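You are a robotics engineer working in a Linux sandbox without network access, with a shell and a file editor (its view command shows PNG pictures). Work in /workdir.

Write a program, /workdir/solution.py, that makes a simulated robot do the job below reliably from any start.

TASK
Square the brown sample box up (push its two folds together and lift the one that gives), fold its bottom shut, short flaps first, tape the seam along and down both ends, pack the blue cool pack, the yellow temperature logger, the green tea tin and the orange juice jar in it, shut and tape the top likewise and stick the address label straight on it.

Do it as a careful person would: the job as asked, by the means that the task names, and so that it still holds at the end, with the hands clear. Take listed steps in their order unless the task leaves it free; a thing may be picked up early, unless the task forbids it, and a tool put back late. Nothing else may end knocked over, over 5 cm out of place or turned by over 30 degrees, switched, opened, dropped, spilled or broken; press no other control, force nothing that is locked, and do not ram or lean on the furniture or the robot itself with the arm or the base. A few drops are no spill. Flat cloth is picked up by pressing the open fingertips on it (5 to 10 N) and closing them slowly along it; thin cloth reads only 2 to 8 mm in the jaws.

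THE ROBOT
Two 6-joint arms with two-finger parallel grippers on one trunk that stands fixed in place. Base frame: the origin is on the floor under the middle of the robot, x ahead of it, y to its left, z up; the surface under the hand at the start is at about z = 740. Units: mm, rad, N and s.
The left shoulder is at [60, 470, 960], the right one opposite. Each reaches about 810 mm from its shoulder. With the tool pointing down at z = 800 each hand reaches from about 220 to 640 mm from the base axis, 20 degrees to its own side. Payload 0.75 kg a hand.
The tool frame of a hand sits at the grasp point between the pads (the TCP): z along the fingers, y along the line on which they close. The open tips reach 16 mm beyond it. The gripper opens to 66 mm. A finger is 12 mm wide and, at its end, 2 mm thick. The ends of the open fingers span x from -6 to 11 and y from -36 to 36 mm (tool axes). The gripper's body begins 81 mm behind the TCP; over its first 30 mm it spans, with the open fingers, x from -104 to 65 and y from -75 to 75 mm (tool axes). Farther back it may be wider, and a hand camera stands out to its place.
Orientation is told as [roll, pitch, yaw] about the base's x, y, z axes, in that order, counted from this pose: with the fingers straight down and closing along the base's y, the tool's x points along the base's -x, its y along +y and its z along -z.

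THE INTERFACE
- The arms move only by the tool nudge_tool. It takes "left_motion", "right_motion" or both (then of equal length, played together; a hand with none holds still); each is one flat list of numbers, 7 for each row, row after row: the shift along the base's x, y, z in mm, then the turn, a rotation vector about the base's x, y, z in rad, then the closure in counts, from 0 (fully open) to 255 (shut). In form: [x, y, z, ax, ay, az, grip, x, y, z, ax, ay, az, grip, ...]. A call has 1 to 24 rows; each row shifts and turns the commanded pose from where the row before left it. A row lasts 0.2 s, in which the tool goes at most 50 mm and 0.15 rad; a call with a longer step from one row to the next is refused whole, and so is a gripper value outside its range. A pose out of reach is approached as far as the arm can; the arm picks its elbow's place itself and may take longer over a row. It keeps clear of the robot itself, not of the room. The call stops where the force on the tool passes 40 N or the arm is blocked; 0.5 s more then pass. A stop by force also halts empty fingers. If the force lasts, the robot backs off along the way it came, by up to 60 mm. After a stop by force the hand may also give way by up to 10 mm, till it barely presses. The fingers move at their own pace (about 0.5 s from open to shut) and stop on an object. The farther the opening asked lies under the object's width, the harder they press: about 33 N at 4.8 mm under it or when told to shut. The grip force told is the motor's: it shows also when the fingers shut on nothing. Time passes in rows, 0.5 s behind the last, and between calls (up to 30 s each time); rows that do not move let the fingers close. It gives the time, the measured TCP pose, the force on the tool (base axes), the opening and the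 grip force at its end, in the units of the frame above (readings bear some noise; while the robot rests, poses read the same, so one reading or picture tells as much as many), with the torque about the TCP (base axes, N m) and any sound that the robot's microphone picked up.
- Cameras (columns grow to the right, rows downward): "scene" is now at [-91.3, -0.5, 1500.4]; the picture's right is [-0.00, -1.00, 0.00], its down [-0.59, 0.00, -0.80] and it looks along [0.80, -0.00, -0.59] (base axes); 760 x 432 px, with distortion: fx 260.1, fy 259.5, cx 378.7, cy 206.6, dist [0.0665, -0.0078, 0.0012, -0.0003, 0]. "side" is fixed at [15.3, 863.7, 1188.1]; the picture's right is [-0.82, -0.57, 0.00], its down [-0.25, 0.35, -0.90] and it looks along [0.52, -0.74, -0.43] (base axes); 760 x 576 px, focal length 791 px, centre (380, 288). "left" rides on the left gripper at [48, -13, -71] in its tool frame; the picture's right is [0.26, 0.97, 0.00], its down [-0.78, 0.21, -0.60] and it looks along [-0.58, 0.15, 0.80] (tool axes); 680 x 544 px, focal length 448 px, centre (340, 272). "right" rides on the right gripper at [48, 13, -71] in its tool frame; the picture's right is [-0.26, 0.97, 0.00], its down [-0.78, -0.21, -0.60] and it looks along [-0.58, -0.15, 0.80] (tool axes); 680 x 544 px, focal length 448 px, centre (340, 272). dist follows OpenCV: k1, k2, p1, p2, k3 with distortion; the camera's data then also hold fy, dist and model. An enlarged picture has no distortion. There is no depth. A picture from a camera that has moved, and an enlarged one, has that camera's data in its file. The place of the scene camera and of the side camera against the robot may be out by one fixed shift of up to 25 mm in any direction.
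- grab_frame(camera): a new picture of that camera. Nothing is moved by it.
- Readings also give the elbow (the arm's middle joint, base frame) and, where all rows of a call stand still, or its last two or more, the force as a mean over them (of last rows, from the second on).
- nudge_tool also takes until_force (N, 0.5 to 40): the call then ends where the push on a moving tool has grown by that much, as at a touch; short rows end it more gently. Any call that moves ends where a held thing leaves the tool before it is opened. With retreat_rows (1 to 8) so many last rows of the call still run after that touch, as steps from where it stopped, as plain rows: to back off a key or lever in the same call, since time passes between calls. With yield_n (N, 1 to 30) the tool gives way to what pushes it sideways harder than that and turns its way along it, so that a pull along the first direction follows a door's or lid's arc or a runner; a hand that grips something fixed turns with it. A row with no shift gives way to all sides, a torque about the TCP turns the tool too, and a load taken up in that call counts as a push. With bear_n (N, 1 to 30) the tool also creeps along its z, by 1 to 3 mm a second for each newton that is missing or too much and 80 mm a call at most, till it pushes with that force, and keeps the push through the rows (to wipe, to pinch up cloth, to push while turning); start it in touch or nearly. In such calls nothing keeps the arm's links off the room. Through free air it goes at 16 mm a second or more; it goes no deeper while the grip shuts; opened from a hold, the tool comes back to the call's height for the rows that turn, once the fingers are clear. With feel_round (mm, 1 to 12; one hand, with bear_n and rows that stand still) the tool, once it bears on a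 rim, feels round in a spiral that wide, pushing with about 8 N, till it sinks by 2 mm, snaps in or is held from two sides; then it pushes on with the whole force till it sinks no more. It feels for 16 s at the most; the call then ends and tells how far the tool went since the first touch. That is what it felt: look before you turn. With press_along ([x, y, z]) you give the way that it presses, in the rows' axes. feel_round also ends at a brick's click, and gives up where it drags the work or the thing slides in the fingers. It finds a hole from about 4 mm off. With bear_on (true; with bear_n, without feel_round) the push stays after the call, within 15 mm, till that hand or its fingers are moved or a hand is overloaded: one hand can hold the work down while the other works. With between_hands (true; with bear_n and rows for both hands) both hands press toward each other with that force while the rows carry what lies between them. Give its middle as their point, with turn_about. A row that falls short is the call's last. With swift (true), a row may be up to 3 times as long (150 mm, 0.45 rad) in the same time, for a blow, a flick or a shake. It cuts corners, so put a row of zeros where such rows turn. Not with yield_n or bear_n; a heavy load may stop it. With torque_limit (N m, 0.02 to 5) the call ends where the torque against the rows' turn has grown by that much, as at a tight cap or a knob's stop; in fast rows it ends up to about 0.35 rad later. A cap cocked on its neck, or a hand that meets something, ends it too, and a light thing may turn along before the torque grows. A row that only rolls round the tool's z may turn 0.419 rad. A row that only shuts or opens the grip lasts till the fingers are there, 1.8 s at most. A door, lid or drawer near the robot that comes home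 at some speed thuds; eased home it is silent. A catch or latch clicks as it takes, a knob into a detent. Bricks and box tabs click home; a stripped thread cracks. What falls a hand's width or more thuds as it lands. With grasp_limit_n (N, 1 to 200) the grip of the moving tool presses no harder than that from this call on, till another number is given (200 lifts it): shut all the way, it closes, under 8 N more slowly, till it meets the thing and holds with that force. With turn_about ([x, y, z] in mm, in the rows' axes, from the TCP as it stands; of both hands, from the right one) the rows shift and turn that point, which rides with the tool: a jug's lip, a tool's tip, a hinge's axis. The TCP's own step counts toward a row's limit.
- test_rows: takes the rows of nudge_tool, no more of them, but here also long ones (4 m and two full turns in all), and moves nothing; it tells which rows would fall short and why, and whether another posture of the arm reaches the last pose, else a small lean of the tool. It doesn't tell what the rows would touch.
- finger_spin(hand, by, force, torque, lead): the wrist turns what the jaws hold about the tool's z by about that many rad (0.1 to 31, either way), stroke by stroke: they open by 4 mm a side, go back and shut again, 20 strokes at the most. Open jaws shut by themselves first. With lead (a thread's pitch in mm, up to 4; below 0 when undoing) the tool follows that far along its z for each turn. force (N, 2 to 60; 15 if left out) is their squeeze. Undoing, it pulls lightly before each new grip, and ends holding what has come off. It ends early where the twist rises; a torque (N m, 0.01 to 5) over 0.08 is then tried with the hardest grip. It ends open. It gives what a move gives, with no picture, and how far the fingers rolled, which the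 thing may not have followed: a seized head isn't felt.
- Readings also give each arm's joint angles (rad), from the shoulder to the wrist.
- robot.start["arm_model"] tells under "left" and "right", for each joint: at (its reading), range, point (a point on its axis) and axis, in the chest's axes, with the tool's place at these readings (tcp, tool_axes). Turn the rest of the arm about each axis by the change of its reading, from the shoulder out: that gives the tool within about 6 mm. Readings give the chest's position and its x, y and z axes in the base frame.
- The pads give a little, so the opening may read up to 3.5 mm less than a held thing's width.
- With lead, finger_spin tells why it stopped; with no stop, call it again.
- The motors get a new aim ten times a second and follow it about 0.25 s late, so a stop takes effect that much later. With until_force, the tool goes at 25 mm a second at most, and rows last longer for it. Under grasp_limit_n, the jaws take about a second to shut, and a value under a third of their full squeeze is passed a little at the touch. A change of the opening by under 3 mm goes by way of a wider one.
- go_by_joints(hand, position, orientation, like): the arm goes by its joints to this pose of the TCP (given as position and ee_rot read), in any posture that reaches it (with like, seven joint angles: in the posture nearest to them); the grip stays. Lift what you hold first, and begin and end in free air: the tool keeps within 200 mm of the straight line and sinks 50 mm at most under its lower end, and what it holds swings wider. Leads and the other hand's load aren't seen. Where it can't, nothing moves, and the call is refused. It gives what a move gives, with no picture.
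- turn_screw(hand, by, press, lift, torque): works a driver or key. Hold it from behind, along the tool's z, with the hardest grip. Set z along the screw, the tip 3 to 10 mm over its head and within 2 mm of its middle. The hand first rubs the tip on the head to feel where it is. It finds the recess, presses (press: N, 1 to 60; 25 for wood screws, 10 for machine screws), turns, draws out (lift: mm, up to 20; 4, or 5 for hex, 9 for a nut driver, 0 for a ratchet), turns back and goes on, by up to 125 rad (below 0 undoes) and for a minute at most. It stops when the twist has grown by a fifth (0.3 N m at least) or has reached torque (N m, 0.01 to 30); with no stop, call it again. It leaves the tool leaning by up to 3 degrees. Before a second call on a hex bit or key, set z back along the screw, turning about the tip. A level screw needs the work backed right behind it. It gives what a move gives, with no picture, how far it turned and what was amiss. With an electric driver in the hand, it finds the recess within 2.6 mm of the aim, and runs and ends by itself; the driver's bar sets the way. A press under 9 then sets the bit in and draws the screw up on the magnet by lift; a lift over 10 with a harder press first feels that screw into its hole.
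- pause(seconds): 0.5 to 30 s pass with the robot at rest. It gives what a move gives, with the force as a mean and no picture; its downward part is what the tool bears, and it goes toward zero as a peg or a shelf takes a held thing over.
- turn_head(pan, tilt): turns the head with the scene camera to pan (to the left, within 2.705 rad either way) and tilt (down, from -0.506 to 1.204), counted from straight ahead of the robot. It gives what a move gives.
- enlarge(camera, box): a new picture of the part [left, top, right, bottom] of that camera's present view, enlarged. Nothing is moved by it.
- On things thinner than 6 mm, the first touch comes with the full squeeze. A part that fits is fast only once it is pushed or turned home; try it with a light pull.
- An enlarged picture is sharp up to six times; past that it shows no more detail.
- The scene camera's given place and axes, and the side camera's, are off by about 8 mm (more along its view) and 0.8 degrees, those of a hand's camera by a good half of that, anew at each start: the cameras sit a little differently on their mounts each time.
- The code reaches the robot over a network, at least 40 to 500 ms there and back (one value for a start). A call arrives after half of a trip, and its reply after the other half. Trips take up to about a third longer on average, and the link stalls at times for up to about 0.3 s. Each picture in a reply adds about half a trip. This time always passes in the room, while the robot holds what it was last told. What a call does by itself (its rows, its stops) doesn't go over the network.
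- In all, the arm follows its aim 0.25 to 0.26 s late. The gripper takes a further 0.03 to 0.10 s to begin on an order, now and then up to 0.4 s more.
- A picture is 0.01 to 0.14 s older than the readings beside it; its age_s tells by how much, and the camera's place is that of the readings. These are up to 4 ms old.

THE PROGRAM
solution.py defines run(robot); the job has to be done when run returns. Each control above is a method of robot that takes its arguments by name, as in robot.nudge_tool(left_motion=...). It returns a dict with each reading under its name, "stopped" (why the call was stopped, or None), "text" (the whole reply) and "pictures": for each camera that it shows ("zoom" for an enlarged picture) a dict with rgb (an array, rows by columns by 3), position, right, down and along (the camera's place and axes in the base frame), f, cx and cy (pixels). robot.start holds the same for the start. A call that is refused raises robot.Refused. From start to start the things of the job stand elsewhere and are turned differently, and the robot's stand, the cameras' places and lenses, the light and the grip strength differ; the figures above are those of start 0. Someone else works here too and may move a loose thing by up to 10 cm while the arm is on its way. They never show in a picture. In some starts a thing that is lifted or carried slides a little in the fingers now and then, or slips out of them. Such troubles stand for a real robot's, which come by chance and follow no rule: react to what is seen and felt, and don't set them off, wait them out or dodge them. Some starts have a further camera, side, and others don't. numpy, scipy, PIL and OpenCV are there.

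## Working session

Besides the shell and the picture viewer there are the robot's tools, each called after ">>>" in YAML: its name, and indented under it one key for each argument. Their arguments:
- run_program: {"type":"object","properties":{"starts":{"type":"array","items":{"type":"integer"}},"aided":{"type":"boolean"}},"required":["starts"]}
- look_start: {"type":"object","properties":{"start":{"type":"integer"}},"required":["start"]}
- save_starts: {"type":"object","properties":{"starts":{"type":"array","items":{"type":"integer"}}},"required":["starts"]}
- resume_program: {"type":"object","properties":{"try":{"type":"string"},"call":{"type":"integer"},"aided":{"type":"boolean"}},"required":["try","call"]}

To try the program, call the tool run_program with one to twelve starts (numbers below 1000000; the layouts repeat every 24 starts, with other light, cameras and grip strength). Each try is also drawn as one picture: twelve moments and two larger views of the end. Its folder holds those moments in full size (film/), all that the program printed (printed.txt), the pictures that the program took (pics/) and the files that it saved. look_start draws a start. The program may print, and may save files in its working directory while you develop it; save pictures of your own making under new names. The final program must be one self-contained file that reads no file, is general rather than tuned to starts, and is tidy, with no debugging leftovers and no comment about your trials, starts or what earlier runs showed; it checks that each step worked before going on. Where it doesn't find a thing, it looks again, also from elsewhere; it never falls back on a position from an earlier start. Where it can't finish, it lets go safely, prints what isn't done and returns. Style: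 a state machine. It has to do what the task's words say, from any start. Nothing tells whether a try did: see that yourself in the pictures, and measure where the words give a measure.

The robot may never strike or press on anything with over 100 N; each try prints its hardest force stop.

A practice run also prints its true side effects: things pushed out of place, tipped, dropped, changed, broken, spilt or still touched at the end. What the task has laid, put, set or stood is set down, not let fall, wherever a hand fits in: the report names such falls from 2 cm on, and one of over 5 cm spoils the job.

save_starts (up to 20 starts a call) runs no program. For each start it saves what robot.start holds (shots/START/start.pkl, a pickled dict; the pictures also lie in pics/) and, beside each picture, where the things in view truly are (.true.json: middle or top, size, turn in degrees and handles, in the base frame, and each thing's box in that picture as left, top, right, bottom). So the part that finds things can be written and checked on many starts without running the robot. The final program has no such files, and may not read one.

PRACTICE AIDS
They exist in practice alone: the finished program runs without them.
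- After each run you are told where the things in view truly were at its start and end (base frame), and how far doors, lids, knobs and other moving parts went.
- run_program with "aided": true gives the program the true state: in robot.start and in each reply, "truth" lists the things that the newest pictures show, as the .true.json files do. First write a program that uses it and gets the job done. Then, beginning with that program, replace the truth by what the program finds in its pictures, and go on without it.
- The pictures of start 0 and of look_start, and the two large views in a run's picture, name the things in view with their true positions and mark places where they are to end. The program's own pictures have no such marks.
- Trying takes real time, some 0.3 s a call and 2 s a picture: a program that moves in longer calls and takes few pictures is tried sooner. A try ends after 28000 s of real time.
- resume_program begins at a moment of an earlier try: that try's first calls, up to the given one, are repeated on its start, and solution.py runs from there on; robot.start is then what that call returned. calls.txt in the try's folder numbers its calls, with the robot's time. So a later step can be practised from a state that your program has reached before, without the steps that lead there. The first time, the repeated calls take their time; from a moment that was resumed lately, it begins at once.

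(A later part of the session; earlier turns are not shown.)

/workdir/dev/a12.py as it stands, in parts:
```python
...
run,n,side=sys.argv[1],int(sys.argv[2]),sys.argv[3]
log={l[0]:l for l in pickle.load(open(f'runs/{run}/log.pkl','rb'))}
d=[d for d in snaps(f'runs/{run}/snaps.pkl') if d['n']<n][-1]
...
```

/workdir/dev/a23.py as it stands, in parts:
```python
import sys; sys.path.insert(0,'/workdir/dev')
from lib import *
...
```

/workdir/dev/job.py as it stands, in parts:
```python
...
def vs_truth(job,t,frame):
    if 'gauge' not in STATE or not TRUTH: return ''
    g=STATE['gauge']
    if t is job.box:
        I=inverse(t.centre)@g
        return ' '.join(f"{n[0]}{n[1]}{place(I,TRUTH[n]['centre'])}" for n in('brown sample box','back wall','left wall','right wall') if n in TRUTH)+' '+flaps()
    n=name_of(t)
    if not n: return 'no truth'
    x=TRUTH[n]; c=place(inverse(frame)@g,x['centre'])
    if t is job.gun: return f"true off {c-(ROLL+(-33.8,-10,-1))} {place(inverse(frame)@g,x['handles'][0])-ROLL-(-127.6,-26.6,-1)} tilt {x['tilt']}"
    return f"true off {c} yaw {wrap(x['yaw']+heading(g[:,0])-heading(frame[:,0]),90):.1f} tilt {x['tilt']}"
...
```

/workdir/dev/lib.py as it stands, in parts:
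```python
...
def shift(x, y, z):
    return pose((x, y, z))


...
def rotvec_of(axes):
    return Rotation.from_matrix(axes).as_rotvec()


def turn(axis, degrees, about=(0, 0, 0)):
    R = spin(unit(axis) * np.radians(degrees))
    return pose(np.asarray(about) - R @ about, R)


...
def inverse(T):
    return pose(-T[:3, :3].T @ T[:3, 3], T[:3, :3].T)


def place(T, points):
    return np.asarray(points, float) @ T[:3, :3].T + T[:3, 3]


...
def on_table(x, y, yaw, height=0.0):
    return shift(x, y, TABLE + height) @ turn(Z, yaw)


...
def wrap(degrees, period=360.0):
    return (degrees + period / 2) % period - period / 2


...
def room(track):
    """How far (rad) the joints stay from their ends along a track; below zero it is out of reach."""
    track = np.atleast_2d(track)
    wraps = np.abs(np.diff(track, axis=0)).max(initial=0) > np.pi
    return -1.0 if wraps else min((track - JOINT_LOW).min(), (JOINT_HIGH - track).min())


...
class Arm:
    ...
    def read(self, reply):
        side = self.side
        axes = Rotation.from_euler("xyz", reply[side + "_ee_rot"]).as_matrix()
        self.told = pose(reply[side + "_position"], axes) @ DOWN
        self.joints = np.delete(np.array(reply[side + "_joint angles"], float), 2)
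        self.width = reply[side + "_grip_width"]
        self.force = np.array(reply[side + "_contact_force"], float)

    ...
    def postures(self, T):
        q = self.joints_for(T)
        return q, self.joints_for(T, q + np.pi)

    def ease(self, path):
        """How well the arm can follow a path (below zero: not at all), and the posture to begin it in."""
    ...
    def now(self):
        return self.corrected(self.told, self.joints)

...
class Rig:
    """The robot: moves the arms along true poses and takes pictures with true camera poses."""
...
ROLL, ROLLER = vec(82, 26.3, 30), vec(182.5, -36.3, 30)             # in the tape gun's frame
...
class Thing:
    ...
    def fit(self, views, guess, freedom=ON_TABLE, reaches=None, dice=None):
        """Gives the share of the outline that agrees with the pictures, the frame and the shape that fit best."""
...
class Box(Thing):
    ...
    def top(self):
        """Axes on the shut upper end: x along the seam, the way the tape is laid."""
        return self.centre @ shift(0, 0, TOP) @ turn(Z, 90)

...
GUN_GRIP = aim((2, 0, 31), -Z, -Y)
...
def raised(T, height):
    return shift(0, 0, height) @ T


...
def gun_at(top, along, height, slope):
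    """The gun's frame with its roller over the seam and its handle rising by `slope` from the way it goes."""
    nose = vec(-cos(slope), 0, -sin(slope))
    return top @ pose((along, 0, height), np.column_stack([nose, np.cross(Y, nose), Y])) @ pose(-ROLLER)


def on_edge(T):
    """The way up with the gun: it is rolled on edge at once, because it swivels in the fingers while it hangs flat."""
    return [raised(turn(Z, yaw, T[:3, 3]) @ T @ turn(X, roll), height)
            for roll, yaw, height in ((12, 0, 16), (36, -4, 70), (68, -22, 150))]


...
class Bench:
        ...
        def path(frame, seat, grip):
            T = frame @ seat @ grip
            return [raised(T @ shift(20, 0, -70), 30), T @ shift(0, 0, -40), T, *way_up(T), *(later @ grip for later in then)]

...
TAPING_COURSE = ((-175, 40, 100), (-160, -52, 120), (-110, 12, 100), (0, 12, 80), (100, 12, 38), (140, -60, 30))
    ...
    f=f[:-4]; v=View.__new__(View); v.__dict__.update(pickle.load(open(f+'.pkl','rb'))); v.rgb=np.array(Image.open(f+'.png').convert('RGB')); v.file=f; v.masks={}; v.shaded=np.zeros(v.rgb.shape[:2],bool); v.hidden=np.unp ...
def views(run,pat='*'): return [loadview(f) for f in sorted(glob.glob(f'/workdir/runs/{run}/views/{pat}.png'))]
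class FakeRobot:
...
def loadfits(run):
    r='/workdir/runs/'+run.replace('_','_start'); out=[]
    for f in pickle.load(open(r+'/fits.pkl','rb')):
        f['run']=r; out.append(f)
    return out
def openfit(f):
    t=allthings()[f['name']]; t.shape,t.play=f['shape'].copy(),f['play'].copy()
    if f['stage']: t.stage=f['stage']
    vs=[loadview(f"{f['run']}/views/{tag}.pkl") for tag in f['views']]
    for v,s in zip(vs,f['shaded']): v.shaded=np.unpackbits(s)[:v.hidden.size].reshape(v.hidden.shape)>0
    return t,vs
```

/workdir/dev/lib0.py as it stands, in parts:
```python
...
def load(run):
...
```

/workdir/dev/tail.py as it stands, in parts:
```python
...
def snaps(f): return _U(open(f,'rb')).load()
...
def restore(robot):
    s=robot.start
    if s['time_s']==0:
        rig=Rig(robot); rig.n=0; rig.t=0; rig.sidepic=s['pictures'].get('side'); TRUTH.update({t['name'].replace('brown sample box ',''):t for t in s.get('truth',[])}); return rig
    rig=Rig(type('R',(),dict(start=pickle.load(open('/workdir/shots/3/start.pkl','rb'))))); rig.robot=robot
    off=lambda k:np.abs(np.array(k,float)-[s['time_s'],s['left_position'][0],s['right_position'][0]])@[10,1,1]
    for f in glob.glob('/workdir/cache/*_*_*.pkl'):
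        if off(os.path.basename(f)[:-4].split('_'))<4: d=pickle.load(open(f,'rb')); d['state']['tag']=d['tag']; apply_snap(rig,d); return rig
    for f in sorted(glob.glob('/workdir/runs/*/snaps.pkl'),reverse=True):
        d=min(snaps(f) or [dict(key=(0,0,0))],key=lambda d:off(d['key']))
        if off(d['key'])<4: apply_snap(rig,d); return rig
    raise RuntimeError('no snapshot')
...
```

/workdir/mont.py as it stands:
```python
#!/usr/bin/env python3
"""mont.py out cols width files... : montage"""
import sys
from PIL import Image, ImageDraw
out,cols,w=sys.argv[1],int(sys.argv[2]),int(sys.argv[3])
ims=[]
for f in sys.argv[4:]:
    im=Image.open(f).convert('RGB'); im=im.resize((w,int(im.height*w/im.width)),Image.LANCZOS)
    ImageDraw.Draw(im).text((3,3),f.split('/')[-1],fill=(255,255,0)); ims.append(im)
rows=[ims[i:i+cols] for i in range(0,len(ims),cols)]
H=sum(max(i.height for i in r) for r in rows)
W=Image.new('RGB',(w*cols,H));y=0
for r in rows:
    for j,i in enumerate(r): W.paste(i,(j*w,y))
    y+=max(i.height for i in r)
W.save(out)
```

View /workdir/v/m.png

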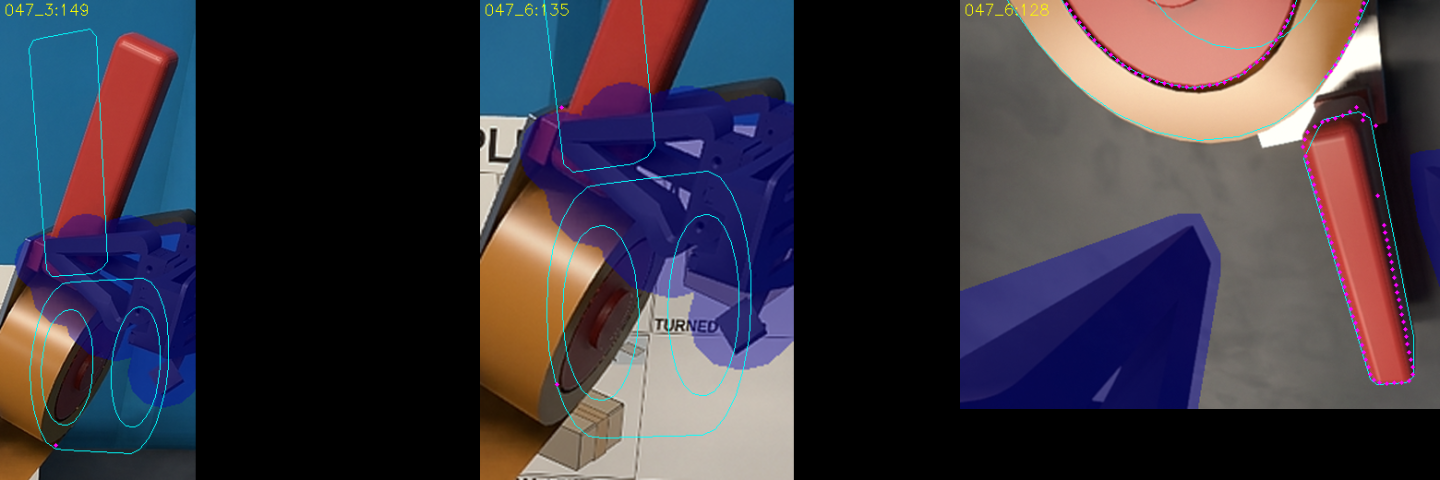

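```bash
cd /workdir && grep "==" runs/047_start3/notes.txt | tail -11 | tr '\n' ';' | cut -c1-600; echo; ./tw 047_3 325 377 jar | grep jar | sed 's/^\([0-9]* [a-z_]*\).*|/\1/' | awk '{k=$4$5$6$10; if(k!=p)print; p=k}' | head -20; ./tw 047_9 345 410 jar | grep jar | sed 's/^\([0-9]* [a-z_]*\).*|/\1/' | awk '{k=$4$5$6$10; if(k!=p)print; p=k}' | tail -12;  grep "==" runs/047_start9/notes.txt | tail -6 | tr '\n' ';'; tail -12 runs/047_start9/notes.txt | cut -c1-250; awk '/== fold_long_flaps top/,0' runs/047_start0/notes.txt | cut -c1-110
```

```text
== pack top call 262 t 532 cpu 23;== pack top call 288 t 573 cpu 24;== pack top call 307 t 605 cpu 25;== fold_short_flaps top call 331 t 650 cpu 26;== fold_long_flaps top call 339 t 670 cpu 27;== hold_shut top call 367 t 725 cpu 28;== take_gun top call 378 t 753 cpu 29;== tape top call 388 t 774 cpu 29;== return_gun top call 419 t 843 cpu 30;== check_tape top call 426 t 859 cpu 30;== stick_label top call 434 t 880 cpu 31;

325 nudge jar [326, 22, 829] yaw 89 tilt 3 
326 nudge jar [327, 12, 814] yaw 92 tilt 16 
327 nudge jar [333, 19, 765] yaw 85 tilt 90 
337 nudge jar [333, 21, 765] yaw 84 tilt 90 
338 nudge jar [332, 21, 765] yaw 84 tilt 90 
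350 nudge jar [341, 27, 765] yaw 79 tilt 90 
351 nudge jar [343, 28, 765] yaw 79 tilt 90 
352 nudge jar [343, 28, 766] yaw 79 tilt 90 
353 nudge jar [342, 11, 765] yaw 99 tilt 90 
354 nudge jar [346, -4, 765] yaw 119 tilt 90 
355 nudge jar [354, -17, 765] yaw 139 tilt 90 
356 nudge jar [353, -17, 765] yaw 140 tilt 90 
364 nudge jar [353, -16, 765] yaw 140 tilt 90 
376 nudge jar [352, -15, 765] yaw 140 tilt 90 
358 nudge jar [319, -13, 765] yaw -90 tilt 90 
368 nudge jar [319, -12, 765] yaw -89 tilt 90 
378 nudge jar [326, -7, 765] yaw -94 tilt 90 
379 nudge jar [326, -6, 765] yaw -94 tilt 90 
380 nudge jar [327, -6, 765] yaw -94 tilt 90 
381 nudge jar [334, -17, 765] yaw -75 tilt 90 
382 nudge jar [346, -27, 766] yaw -55 tilt 90 
383 nudge jar [361, -33, 765] yaw -36 tilt 90 
385 nudge jar [360, -32, 765] yaw -36 tilt 90 
392 nudge jar [362, -27, 765] yaw -38 tilt 90 
394 nudge jar [361, -27, 765] yaw -38 tilt 90 
405 nudge jar [361, -26, 765] yaw -38 tilt 90 
== pack top call 337 t 565 cpu 28;== fold_short_flaps top call 362 t 599 cpu 29;== fold_long_flaps top call 370 t 618 cpu 30;== hold_shut top call 395 t 663 cpu 32;== take_gun top call 407 t 684 cpu 33;== tape top call 417 t 702 cpu 33;    440 roll [121.7  14.   32. ] (0, -5) -> [123.3   4.5   4.9] w 21.7 q4 -0.93
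    441 roll [141.7   4.   30. ]  -> [147.4   3.6   1.6] w 21.6 q4 -0.95
    442 roll [136.7 -14.   30. ]  -> [143.8   2.8 -14.9] w 21.6 q4 -0.95
    443 roll [130.3 -13.3  30. ]  -> [142.8   2.6 -19.3] w 21.6 q4 -0.95
    444 roll [124.9  -8.6  30. ]  -> [141.2   3.8 -21.4] w 21.6 q4 -0.94
    445 roll [120.8  -2.   30. ]  -> [138.    3.9 -16.2] w 21.8 q4 -0.94
  ! 446 ['heard: rip']
    446 roll [116.8  -2.   30. ]  -> [136.5   3.7 -15. ] w 22.4 q4 -0.93
    447 press r 8N off [-0.2  0.  -9.7] F [-4.4 12.3 -7.1]
  ! 448 ['heard: rip, snap, rip']
    448 roll [117.8 -46.   30. ] (-7.5, 0) -> [113.6   0.7 -46.9] w 24.9 q4 -0.97
  ! 449 ['stopped in row 9 (right hand): the arm was blocked; the commanded pose is now the measured one']
== fold_long_flaps top call 377 t 651 cpu 26
  378 see box q 0.97 moved 2.6 [402.4  39.5] -3.9 [ 89.8 -24.5 -27.7  88.4  88.6] br[86.4 -0.9 -0.5] ba[-87.3 
  383 see box q 0.96 moved 0.4 [402.5  39.7] -3.8 [ 89.8 -24.5 -27.5  88.8  89. ] br[86.3 -1.2 -0.5] ba[-87.3 
    390 press l 8N off [ 4.7  6.4 -3.7] F [-7.5 18.9  1.5] r 8N off [ 2.7 -3.7  4.4] F [ -4.6 -18.9   2.3]
    396 press l 0N off [-3.3 -0.9 -3. ] F [ 0.2 -0.7 -0.6] r 0N off [ 9.  -6.   9.2] F [-5.9 -4.5  1.6]
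  398 see box q 0.85 moved 14.5 [405.4  15.5] 52.9 [ 90.5 -25.2 -29.8  88.8  88.9] br[85.4 -0.2 -0.5] le[ -1.6
  400 see box q 0.88 moved 0.4 [405.7  15.3] 52.8 [ 90.4 -25.  -29.8  88.8  88.9] br[85.4  0.2 -0.5] le[ -1.7 
    404 press l 8N off [-3.7  0.9 -2.6] F [-13.8  14.8   3.8] r 8N off [ 8.  -4.5  0.9] F [16.2 -7.9 -3.5]
    410 press l 0N off [-2.8 -1.2 -0.7] F [ 1.7 -1.8 -1.3] r 0N off [ 9.6 -5.7  0.9] F [-2.5 -4.8  1.2]
  412 see box q 0.89 moved 14.2 [404.9  14. ] 53.1 [ 90.4 -25.1 -30.4  88.8  88.8] br[85.5  0.1 -0.5] le[ -1.8
  414 see box q 0.95 moved 0.3 [404.7  14. ] 53.1 [ 90.4 -25.4 -28.8  88.8  88.7] br[85.6  0.1 -0.5] ba[-88.4 
    418 press l 7N off [ 4.5  1.8 -0.6] F [-0.7  5.3 16.5] r 7N off [ 3.7  1.9 -1.1] F [ 2.5  3.2 12. ]
== hold_shut top call 420 t 716 cpu 28
  426 see box q 0.97 moved 7.6 [407.7  19.3] 50.7 [90.1 48.2 45.5 88.8 88.7] br[85.7 -0.1 -0.5] ba[-88.2   0.7
    433 press l 14N off [-1.7 -2.5 -1. ] F [-0.3  1.1 21.5]
  434 see box q 1.00 moved 1.8 [406.3  20.4] 50.6 [90. 90. 90. 90. 90.] br[85.8 -0.4 -0.5] ba[-87.5  -0.6  -0.
== take_gun top call 435 t 746 cpu 28
  436 see tape gun q 0.87 moved 13.6 [ 593.  -223.5] 17.0  no truth
```

```bash
cd /workdir && awk '/== pack top call 307/,/== fold_long/' runs/047_start3/notes.txt | cut -c1-150; ./lg 047_3 319 329 b | cut -c1-110; ./tw 047_3 319 328 jar logger "cool pack" | sed 's/^\([0-9]* [a-z_]*\)[^|]*|/\1/' ; ls runs/047_start3/views | tail -42 | tr '\n' ' '; grep "see tape" runs/047_start0/notes.txt | cut -c1-120; ./lg 047_9 447 449 | cut -d'|' -f2; python3 mont.py v/m.png 3 520 runs/047_start3/views/0320_head.png runs/047_start3/views/0330_left.png $(ls runs/047_start9/film/* | tail -1)
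```

```text
== pack top call 307 t 605 cpu 25
  308 see juice jar q 0.59 moved 1.1 [401.4 361.6] 25.1  true off [ 1.9  0.1 30. ] yaw -11.0 tilt 0
  310 see juice jar q 0.67 moved 1.8 [401.2 363. ] 21.3  true off [ 1.5 -1.2 30. ] yaw -7.2 tilt 0
  317 see box q 0.91 moved 0.1 [382.5  20.6] -2.2 [ 90.8 -29.2 -35.8  -0.2   0.6] br[87.1  1.2 -0.5] ba[-86.9  -0.7  -0.5] le[  0.2 121.9  -0.5] bbf=9
  319 held juice jar q 0.46 [-1.7 -0.3 -1.1 -2.1 -0.6 -6.8] w 44.8 true off [ 2.5  0.6 31.2] yaw 1.1 tilt 0
== fold_short_flaps top call 331 t 650 cpu 26
  332 see box q 0.93 moved 0.3 [382.7  20.5] -2.1 [ 90.8 -28.9 -35.9  -0.    0.6] br[86.9  1.2 -0.5] ba[-87.1  -0.5  -0.5] le[  0.3 121.9  -0.5] bbf=9
  335 see box q 0.91 moved 0.2 [382.8  20.7] -2.1 [ 90.8 -28.8 -36.    0.1   0.5] br[86.8  1.1 -0.5] le[  0.1 121.8  -0.5] ri[  -0.4 -122.4   -0.5] bt
== fold_long_flaps top call 339 t 670 cpu 27
320 634 l tip [-55.3  -2.  100.8] off [ 0.5 -1.7  2.7] r[-0.2 -0.4 -0.2] F[-7.2 10.1  0. ] w45 q4 1.63 | r tip
321 635 l tip [-54.5  -4.   99.5] off [ 1.2 -3.6  1.4] r[-0.8 -0.5 -0.1] F[ 0.7 -0.2  2. ] w45 q4 1.62 | r tip
322 636 l tip [-55.3  -3.3  98.2] off [ 0.5 -3.   0.1] r[-0.6 -0.4 -0. ] F[ 1.4 -2.9  1.2] w45 q4 1.62 | r tip
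323 637 l tip [-55.9  -2.4  96.9] off [-0.1 -2.  -1.2] r[-0.4 -0.1 -0.1] F[ 1.5 -1.7 -0.2] w45 q4 1.62 | r tip
324 638 l tip [-56.9   0.2  94.7] off [-1.   0.6 -3.4] r[0.1 0.3 0. ] F[ 2.9 -3.6 -0.3] w45 q4 1.62 | r tip [ 
325 640 l tip [-64.3   2.8  72.9] off [-0.6  3.2  1.8] r[0.6 0.5 0.2] F[ 1.8 -0.7  1.7] w45 q4 1.56 | r tip [ 
326 642 l tip [-59.2  -8.   55. ] off [ 4.2 -7.8 33.4] r[-2.7 -1.  -0.8] F[-1.6  4.  23.8] w43 q4 1.48 | r tip
327 644 l tip [-65.    2.4  22.4] off [-1.3  2.8  0.8] r[ 0.5  0.8 -0.3] F[ 2.2 -1.3  1.9] w58 q4 1.47 | r tip
328 645 l tip [-47.5   2.6  57.2] off [1.7 2.4 2.2] r[0.8 0.4 0.4] F[-3.3  2.7 -2.2] w58 q4 1.59 | r tip [ -70
329 648 l tip [-51.5  74.5 230.9] off [ 0.5  4.4 -4.1] r[1.1 0.6 0.2] F[ 6.8 -7.4 -1. ] w58 q4 1.85 | r tip [ 
319 grab_ jar [325, 90, 974] yaw 82 tilt 0 | gger [369, 17, 781] yaw 83 tilt 0 | pack [380, 16, 759] yaw 88 tilt 0 
320 nudge jar [335, 17, 857] yaw 88 tilt 2 | gger [369, 17, 781] yaw 83 tilt 0 | pack [380, 16, 759] yaw 88 tilt 0 
321 nudge jar [335, 15, 855] yaw 89 tilt 1 | gger [369, 17, 781] yaw 83 tilt 0 | pack [380, 16, 759] yaw 88 tilt 0 
322 nudge jar [335, 16, 854] yaw 89 tilt 2 | gger [369, 17, 781] yaw 83 tilt 0 | pack [380, 16, 759] yaw 88 tilt 0 
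323 nudge jar [334, 17, 853] yaw 89 tilt 2 | gger [369, 17, 781] yaw 83 tilt 0 | pack [380, 16, 759] yaw 88 tilt 0 
324 nudge jar [334, 19, 850] yaw 89 tilt 2 | gger [369, 17, 781] yaw 83 tilt 0 | pack [380, 16, 759] yaw 88 tilt 0 
325 nudge jar [326, 22, 829] yaw 89 tilt 3 | gger [369, 17, 781] yaw 83 tilt 0 | pack [380, 16, 759] yaw 88 tilt 0 
326 nudge jar [327, 12, 814] yaw 92 tilt 16 | gger [371, 15, 784] yaw 84 tilt 15 | pack [385, 15, 759] yaw 89 tilt 0 
327 nudge jar [333, 19, 765] yaw 85 tilt 90 | gger [398, 15, 781] yaw 87 tilt 0 | pack [392, 15, 759] yaw 89 tilt 0 
328 nudge jar [333, 19, 765] yaw 85 tilt 90 | gger [398, 15, 781] yaw 87 tilt 0 | pack [392, 15, 759] yaw 89 tilt 0 
0317_head.pkl 0317_head.png 0318_head.pkl 0318_head.png 0319_left.pkl 0319_left.png 0330_left.pkl 0330_left.png 0332_head.pkl 0332_head.png 0335_head.pkl 0335_head.png 0340_head.pkl 0340_head.png 0345_head.pkl 0345_head.png 0359_head.pkl 0359_head.png 0361_head.pkl 0361_head.png 0373_head.pkl 0373_head.png 0377_head.pkl 0377_head.png 0379_head.pkl 0379_head.png 0383_right.pkl 0383_right.png 0390_head.pkl 0390_head.png 0431_head.pkl 0431_head.png 0433_right.pkl 0433_right.png 0435_head.pkl 0435_head.png 0437_right.pkl 0437_right.png 0449_head.pkl 0449_head.png 0470_head.pkl 0470_head.png   132 see tape gun q 0.85 moved 0.4 [ 580.9 -229.3] 15.6  no truth
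  136 see tape gun q 0.53 moved 1.1 [ 580.  -228.4] 15.4  true off [-3.8 -1.1  0. ] [-3.3 -1.1  0. ] tilt 0
  436 see tape gun q 0.87 moved 13.6 [ 593.  -223.5] 17.0  no truth
 r tip [205.2 189.2 952.3] off [ 2.   0.3 -8.1] r[ 0.6  0.4 -0.9] F[-4.4 12.3 -7.1] w24 q4 -0.93
 r tip [205.2 188.1 914. ] off [ 2.8 -1.5 -2.4] r[ 0.  -0.9 -1.1] F[-3.9 -6.7 -0.4] w25 q4 -0.97
 r tip [180.  203.7 883.5] off [-0.5  0.2 -0.1] r[0.  0.  0.1] F[ 0.1 -0.4 -2.1] w22 q4 -0.92Traceback (most recent call last):
  File "/workdir/mont.py", line 8, in <module>
    im=Image.open(f).convert('RGB'); im=im.resize((w,int(im.height*w/im.width)),Image.LANCZOS)
       ~~~~~~~~~~^^^
    fp = builtins.open(filename, "rb")
FileNotFoundError: [Errno 2] No such file or directory: 'runs/047_start3/views/0320_head.png'
```

View /workdir/v/m.png

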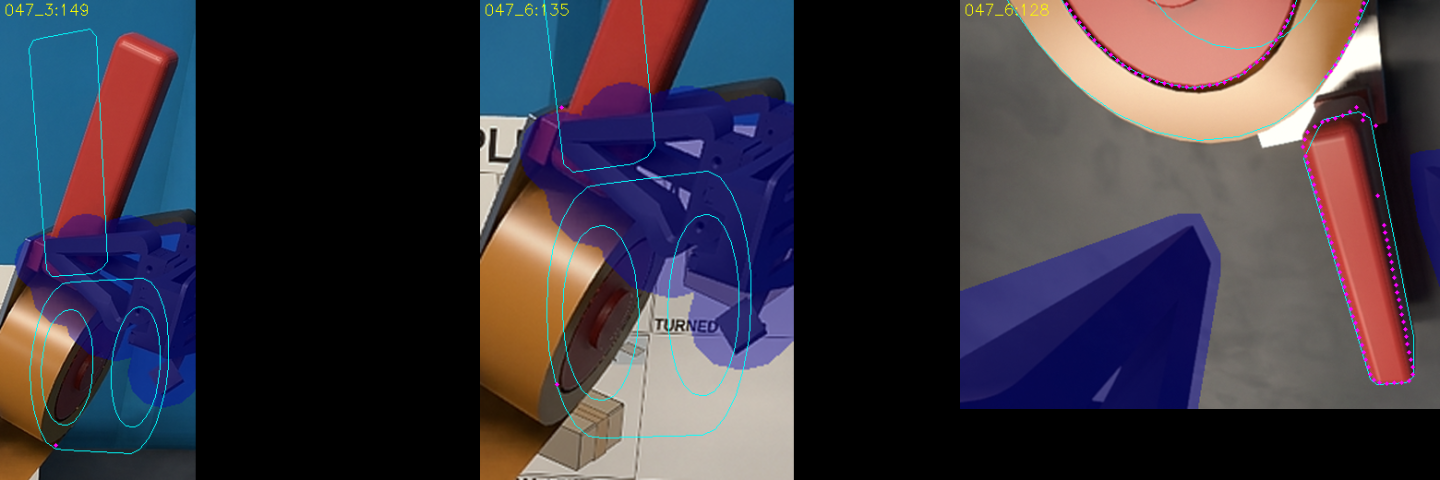

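```bash
cd /workdir && python3 - <<'E'
import re
s=open('gp').read()
s=s.replace("c0,h0=ROLL+(-33.8,-10,-1),ROLL+(-127.6,-26.6,-1)","c0,h0=ROLL+(-36.8,-10,-1),ROLL+(-130.6,-26.6,-1); H=d['state'].get('held'); G2=a.now@inverse(H.grip) if H else G")
s=s.replace("print(n,'handle off',h-h0,'pitch %.1f yaw %.1f'%(pitch,yaw),'tilt',t['tilt'],'roller read',place(inverse(top)@G,ROLLER),'true',place(inverse(top)@F,ROLLER),'F',top[:3,:3].T@a.force,'w',a.width,rep.get('heard') or '')",
"print(n,'grip',place(inverse(F),a.now[:3,3]).round()[::2],'pitch %.0f yaw %.0f'%(pitch,yaw),'tilt',t['tilt'],'read',place(inverse(top)@G2,ROLLER).round(),'true',place(inverse(top)@F,ROLLER).round(),'w',a.width,rep.get('heard') or '')")
open('gp','w').write(s)
s=open('dev/job.py').read().replace('(-33.8,','(-36.8,').replace('(-127.6,','(-130.6,'); open('dev/job.py','w').write(s)
E
./gp 047_3 407 416 | awk 'NR!=5&&NR!=6'; ./gp 047_9 439 448| awk 'NR!=5&&NR!=6'; cat > pk <<'E'
#!/usr/bin/env python3
# pk run : true item places in the box frame (across, along, height, yaw, tilt) after each pack state
import sys,pickle,glob
sys.path.insert(0,'/workdir/dev')
import lib
from lib import *
class U(pickle.Unpickler):
    def persistent_load(s,n): return getattr(lib,n)
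for r in sorted(glob.glob('/workdir/runs/'+sys.argv[1].replace('_','_start')+'*')):
    T={}; last={}; out=[]
    S={d['n']:d for d in U(open(r+'/snaps.pkl','rb')).load()}
    for n,name,k,rep,pics in pickle.load(open(r+'/log.pkl','rb')):
        T.update({t['name']:t for t in rep.get('truth',[])})
        if name=='pause' and n in S and S[n]['state']['box'].stage=='top' and 'brown sample box inside' in T:
            b=T['brown sample box inside']; B=inverse(on_table(*b['centre'][:2],wrap(b['yaw']+90-20,180)+20))
            for nm,t in T.items():
                p=place(B,t['centre'])
                if nm.split()[-1] in('pack','logger','tin','jar') and abs(p[:2]).max()<110 and S[n]['state']['state'] in('pack','fold_short_flaps','fold_long_flaps') and np.linalg.norm(p-last.get(nm,999))>2.5:
                    last[nm]=p; out.append('%d:%s(%.0f,%.0f,%.0f y%.0f t%d)'%(n,nm.split()[-1],*p,wrap(t['yaw']-b['yaw'],90),t['tilt']))
    print(r.split('/')[-1],*out)
E
chmod +x pk; ./pk 047; ./pk 045_9; cat > /tmp/a.py <<'E'
import sys,pickle; sys.path.insert(0,'/workdir/dev')
from lib import *
np.set_printoptions(precision=2)
rig=Rig(FakeRobot()); R=rig.right
for h in (190,105):
  for x,y in((356,-50),(356,50),(376,10),(410,-50),(410,50)):
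    print(h,x,y,[[round(float(R.ease([gun_at(on_table(x,y,yaw+90,h),*s)@turn(Y,-p,(2,0,31))@GUN_GRIP for s in TAPING_COURSE])[0]),2) for yaw in(44,51,58,65,72)] for p in(0,8)])
for lean in (6,10,14):
  T=on_table(593,-223,17)@turn(X,lean,GUN_GRIP[:3,3])@GUN_GRIP; print(np.array([R.postures(t)[1] for t in [raised(T @ shift(20, 0, -70), 30),T,*on_edge(T)]]).tolist().__repr__()[:0],[round(float(room(R.postures(t)[1])),2) for t in [raised(T @ shift(20, 0, -70), 30),T,*on_edge(T)]],R.postures(T)[1])
E
python3 /tmp/a.py
```

```text
407 grip [ 1. 30.] pitch -7 yaw 5 tilt 89 read [105.   6.  -1.] true [91. 10. 12.] w 23.0 rip, rip
408 grip [ 1. 30.] pitch -6 yaw 6 tilt 90 read [126.   6.  -4.] true [112.  13.  13.] w 23.0 rip
409 grip [ 0. 30.] pitch -7 yaw 0 tilt 90 read [151.   5. -11.] true [149.   7. -10.] w 21.7 
410 grip [ 1. 30.] pitch -7 yaw 1 tilt 91 read [145.   4. -27.] true [142.   6. -24.] w 21.7 
413 grip [-0. 30.] pitch -8 yaw -0 tilt 90 read [139.   4. -21.] true [137.   5. -21.] w 21.7 
414 grip [ 0. 30.] pitch -8 yaw -1 tilt 90 read [139.   5. -22.] true [138.   6. -22.] w 21.7 
415 grip [-1. 30.] pitch -7 yaw -9 tilt 90 read [122.   2. -19.] true [139.   6. -38.] w 23.4 rip
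416 grip [-1. 31.] pitch -7 yaw -11 tilt 91 read [118.   4. -56.] true [139.   7. -79.] w 23.9 rip, snap, rip
439 grip [ 3. 30.] pitch -6 yaw 3 tilt 90 read [100.   4.   6.] true [92. 12. 13.] w 21.7 rip, rip
440 grip [ 4. 31.] pitch -6 yaw 2 tilt 90 read [123.   5.   5.] true [117.  10.  12.] w 21.7 rip
441 grip [ 3. 31.] pitch -6 yaw 1 tilt 90 read [147.   4.   2.] true [144.   8.   5.] w 21.6 
442 grip [ 3. 31.] pitch -6 yaw 1 tilt 90 read [144.   3. -15.] true [139.   9. -10.] w 21.6 
445 grip [ 3. 31.] pitch -6 yaw -2 tilt 90 read [138.   4. -16.] true [139.   9. -19.] w 21.8 
446 grip [ 3. 31.] pitch -6 yaw -3 tilt 90 read [136.   4. -15.] true [140.  10. -19.] w 22.4 rip
447 grip [ 3. 31.] pitch -5 yaw -11 tilt 90 read [117.   0. -12.] true [140.   9. -34.] w 24.3 
448 grip [ 2. 31.] pitch -4 yaw -13 tilt 90 read [114.   1. -47.] true [140.  10. -74.] w 24.9 rip, snap, rip
190 356 -50 [[0.23, 0.22, 0.22, 0.22, 0.22], [0.13, 0.12, 0.12, 0.14, 0.17]]
190 356 50 [[0.11, 0.22, 0.21, 0.21, 0.23], [-0.06, 0.1, 0.09, 0.1, 0.12]]
190 376 10 [[0.23, 0.22, 0.22, 0.23, 0.22], [0.12, 0.1, 0.1, 0.12, 0.16]]
190 410 -50 [[0.23, 0.23, 0.22, 0.22, 0.17], [0.11, 0.11, 0.13, 0.16, 0.12]]
190 410 50 [[0.12, 0.19, 0.18, 0.21, -0.22], [0.01, 0.07, 0.07, 0.09, -0.22]]
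105 356 -50 [[0.22, 0.22, 0.23, 0.23, 0.22], [0.22, 0.22, 0.22, 0.22, 0.22]]
105 356 50 [[-0.01, 0.13, 0.23, 0.24, 0.13], [-0.16, 0.1, 0.22, 0.22, 0.12]]
105 376 10 [[0.13, 0.23, 0.23, 0.23, 0.12], [0.1, 0.21, 0.23, 0.23, 0.11]]
105 410 -50 [[0.23, 0.23, 0.23, 0.19, 0.07], [0.23, 0.23, 0.22, 0.19, 0.04]]
105 410 50 [[-0.0, 0.14, 0.23, 0.1, -0.23], [-0.12, 0.11, 0.2, 0.09, -0.22]]
 [-0.22, -0.03, 0.11, 0.17, 0.37] [ 0.4   1.11  0.7  -3.03 -1.33  0.08]
 [-0.22, 0.04, 0.1, 0.15, 0.35] [ 0.37  1.11  0.71 -2.96 -1.31  0.03]
 [-0.22, 0.09, 0.09, 0.13, 0.33] [ 0.35  1.1   0.72 -2.89 -1.31 -0.01]Traceback (most recent call last):
  File "/workdir/./pk", line 15, in <module>
    b=T['brown sample box inside']; B=inverse(on_table(*b['centre'][:2],wrap(b['yaw']+90-20,180)+20))
                                                        ~^^^^^^^^^^
KeyError: 'centre'
Traceback (most recent call last):
  File "/workdir/./pk", line 15, in <module>
    b=T['brown sample box inside']; B=inverse(on_table(*b['centre'][:2],wrap(b['yaw']+90-20,180)+20))
                                                        ~^^^^^^^^^^
KeyError: 'centre'
```

```bash
cd /workdir && sed -i "s/b\['centre'\]\[:2\]/b['top'][:2]/" pk && ./pk 047; ./pk 045_9; grep -h "held [ctj]" runs/047_start[039]/notes.txt | grep -v gun | cut -c1-130; grep -h -A1 "press l 0N" runs/047_start*/notes.txt | grep "see box" | cut -c1-75 | awk '{printf "%s %s %s %s %s %s| ", $1,$5,$8,$9,$10,$11} END{print ""}'; cat > /tmp/a.py <<'E'
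import sys,pickle; sys.path.insert(0,'/workdir/dev')
from lib import *
for run in('047_3','047_6','047_0','047_9'):
  seen=set()
  for f in loadfits(run):
    if f['name']=='tape gun' and f['state']=='tape' and f['n'] not in seen:
        seen.add(f['n']); t,vs=openfit(f); o=[]
        for pv in (0,8,16,24):
            g=f['guess']@turn(Y,pv,(2,0,31))
            r=t.fit(vs[:1],g,(4,1,2,0,10,0)); T=inverse(f['guess'])@r[1]; o.append('q%.2f p%.1f x%.0f'%(r[0],np.degrees(rotvec_of(T[:3,:3]))[1],(place(T,(2,0,31))-(2,0,31))[0]))
        print(run,f['n'],o)
E
python3 /tmp/a.py
```

```text
  265 held cool pack q 0.89 [ 2.3 -0.2 -0.2  3.3  0.2 -0.1] w 53.6 true off [-3.2  0.1 13.2] yaw -0.3 tilt 1
  288 held temperature logger q 0.99 [ 0.3  1.  -0.   1.4  0.3  0.6] w 39.0 true off [-0.1 -0.3 10.7] yaw -1.1 tilt 0
  311 held tea tin q 0.83 [-1.8 -4.7 -4.1  4.5 -8.6 -1.6] w 51.6 true off [ 4.8  0.7 22.6] yaw -8.7 tilt 3
  359 held juice jar q 0.62 [ 0.1 -2.4 -0.5  0.2  0.4 -5.1] w 43.2 true off [ 2.1 -0.5 31. ] yaw 6.1 tilt 2
  250 held cool pack q 0.98 [ 1.5  1.3 -0.8  1.7  1.  -0.7] w 53.4 true off [-2.3  0.3 13.4] yaw 0.0 tilt 0
  276 held temperature logger q 1.00 [-0.3  2.1  0.8  0.7 -0.7 -1.4] w 38.8 true off [-0.2 -0.9  9.6] yaw 1.9 tilt 1
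  299 held tea tin q 0.71 [ -0.2  -1.8  -8.   -0.2 -12.3   1.4] w 50.4 true off [ 8.2  1.7 25.8] yaw 42.9 tilt 1
  319 held juice jar q 0.46 [-1.7 -0.3 -1.1 -2.1 -0.6 -6.8] w 44.8 true off [ 2.5  0.6 31.2] yaw 1.1 tilt 0
  272 held cool pack q 0.99 [ 1.7  1.  -0.5  1.5  0.7 -0.8] w 53.0 true off [-2.6 -0.9 13.6] yaw -0.1 tilt 0
  298 held temperature logger q 1.00 [ 0.8 -0.9  0.8  1.7 -0.3 -2.2] w 39.0 true off [-0.3 -2.2  9.7] yaw 2.3 tilt 0
  325 held tea tin q 0.75 [-3.5 -4.2 -9.8  3.  -9.4  1.2] w 50.5 true off [ 9.7  1.5 28.1] yaw -6.8 tilt 1
  350 held juice jar q 0.66 [-3.6  0.4 -0.8  0.3 -0.9 -3.7] w 43.2 true off [ 3.5 -0.1 30.8] yaw 3.7 tilt 0
82 0.81 [395.2 10.6] -0.3 [90.9| 112 0.86 [389.7 -4.6] 58.9 [87.6| 203 0.94 [401.3 16.7] -5.2 [90.| 220 0.97 [396.8 13.4] -1.4 [90.| 243 0.92 [406.3 9.4] -1.9 [90.| 340 0.87 [404.7 40.6] -4.2 [| 398 0.85 [405.4 15.5] 52.9 [| 412 0.89 [404.9 14. ] 53.1| 55 0.84 [343.6 136.9] 6.2 [2.| 89 0.75 [378.6 21. ] -0.3| 117 0.76 [375.1 16.1] 59.6 [86.2| 209 0.94 [381.1 32.7] -4.8 [90.| 228 0.91 [380.3 20.5] -0.3 [90.7| 359 0.87 [383.1 30.6] 53.4 [| 79 0.77 [397.8 11. ] 1.3| 105 0.88 [393. 5.6] 59.7 [86.2| 195 0.72 [399.6 22.6] -3.3 [90.| 216 0.58 [298. 10.4] -1.5 [86.4| 55 0.78 [354.9 11. ] -2.5| 90 0.77 [366.6 -8.6] -0.1 [86.3| 119 0.62 [364.5 -10.7] 59.6 [86.6| 212 0.80 [373.2 1.9] -5.1 [90.| 227 0.97 [366.6 -7.6] -0.6 [90.| 250 0.95 [366.3 -8.8] 0.6 [89.9| 387 0.90 [383.3 14.6] 53.3 [| 
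047_3 149 ['q0.44 p6.8 x0', 'q0.55 p8.8 x1', 'q0.57 p8.9 x0', 'q0.48 p8.9 x-5']
047_3 390 ['q0.57 p7.6 x2', 'q0.60 p8.7 x2', 'q0.59 p8.7 x2', 'q0.46 p8.7 x-6']
047_6 135 ['q0.40 p10.4 x3', 'q0.42 p11.9 x1', 'q0.43 p12.0 x-1', 'q0.42 p12.1 x-3']
047_0 143 ['q0.54 p2.0 x3', 'q0.54 p2.1 x3', 'q0.47 p3.6 x-6', 'q0.37 p4.6 x-10']
047_9 151 ['q0.53 p8.7 x-2', 'q0.54 p8.8 x-2', 'q0.55 p8.8 x-2', 'q0.56 p8.9 x-3']
047_9 419 ['q0.57 p8.3 x-1', 'q0.60 p8.4 x-2', 'q0.60 p8.5 x-2', 'q0.58 p8.6 x-5']Traceback (most recent call last):
  File "/workdir/./pk", line 17, in <module>
    p=place(B,t['centre'])
              ~^^^^^^^^^^
KeyError: 'centre'
Traceback (most recent call last):
  File "/workdir/./pk", line 17, in <module>
    p=place(B,t['centre'])
              ~^^^^^^^^^^
KeyError: 'centre'
```

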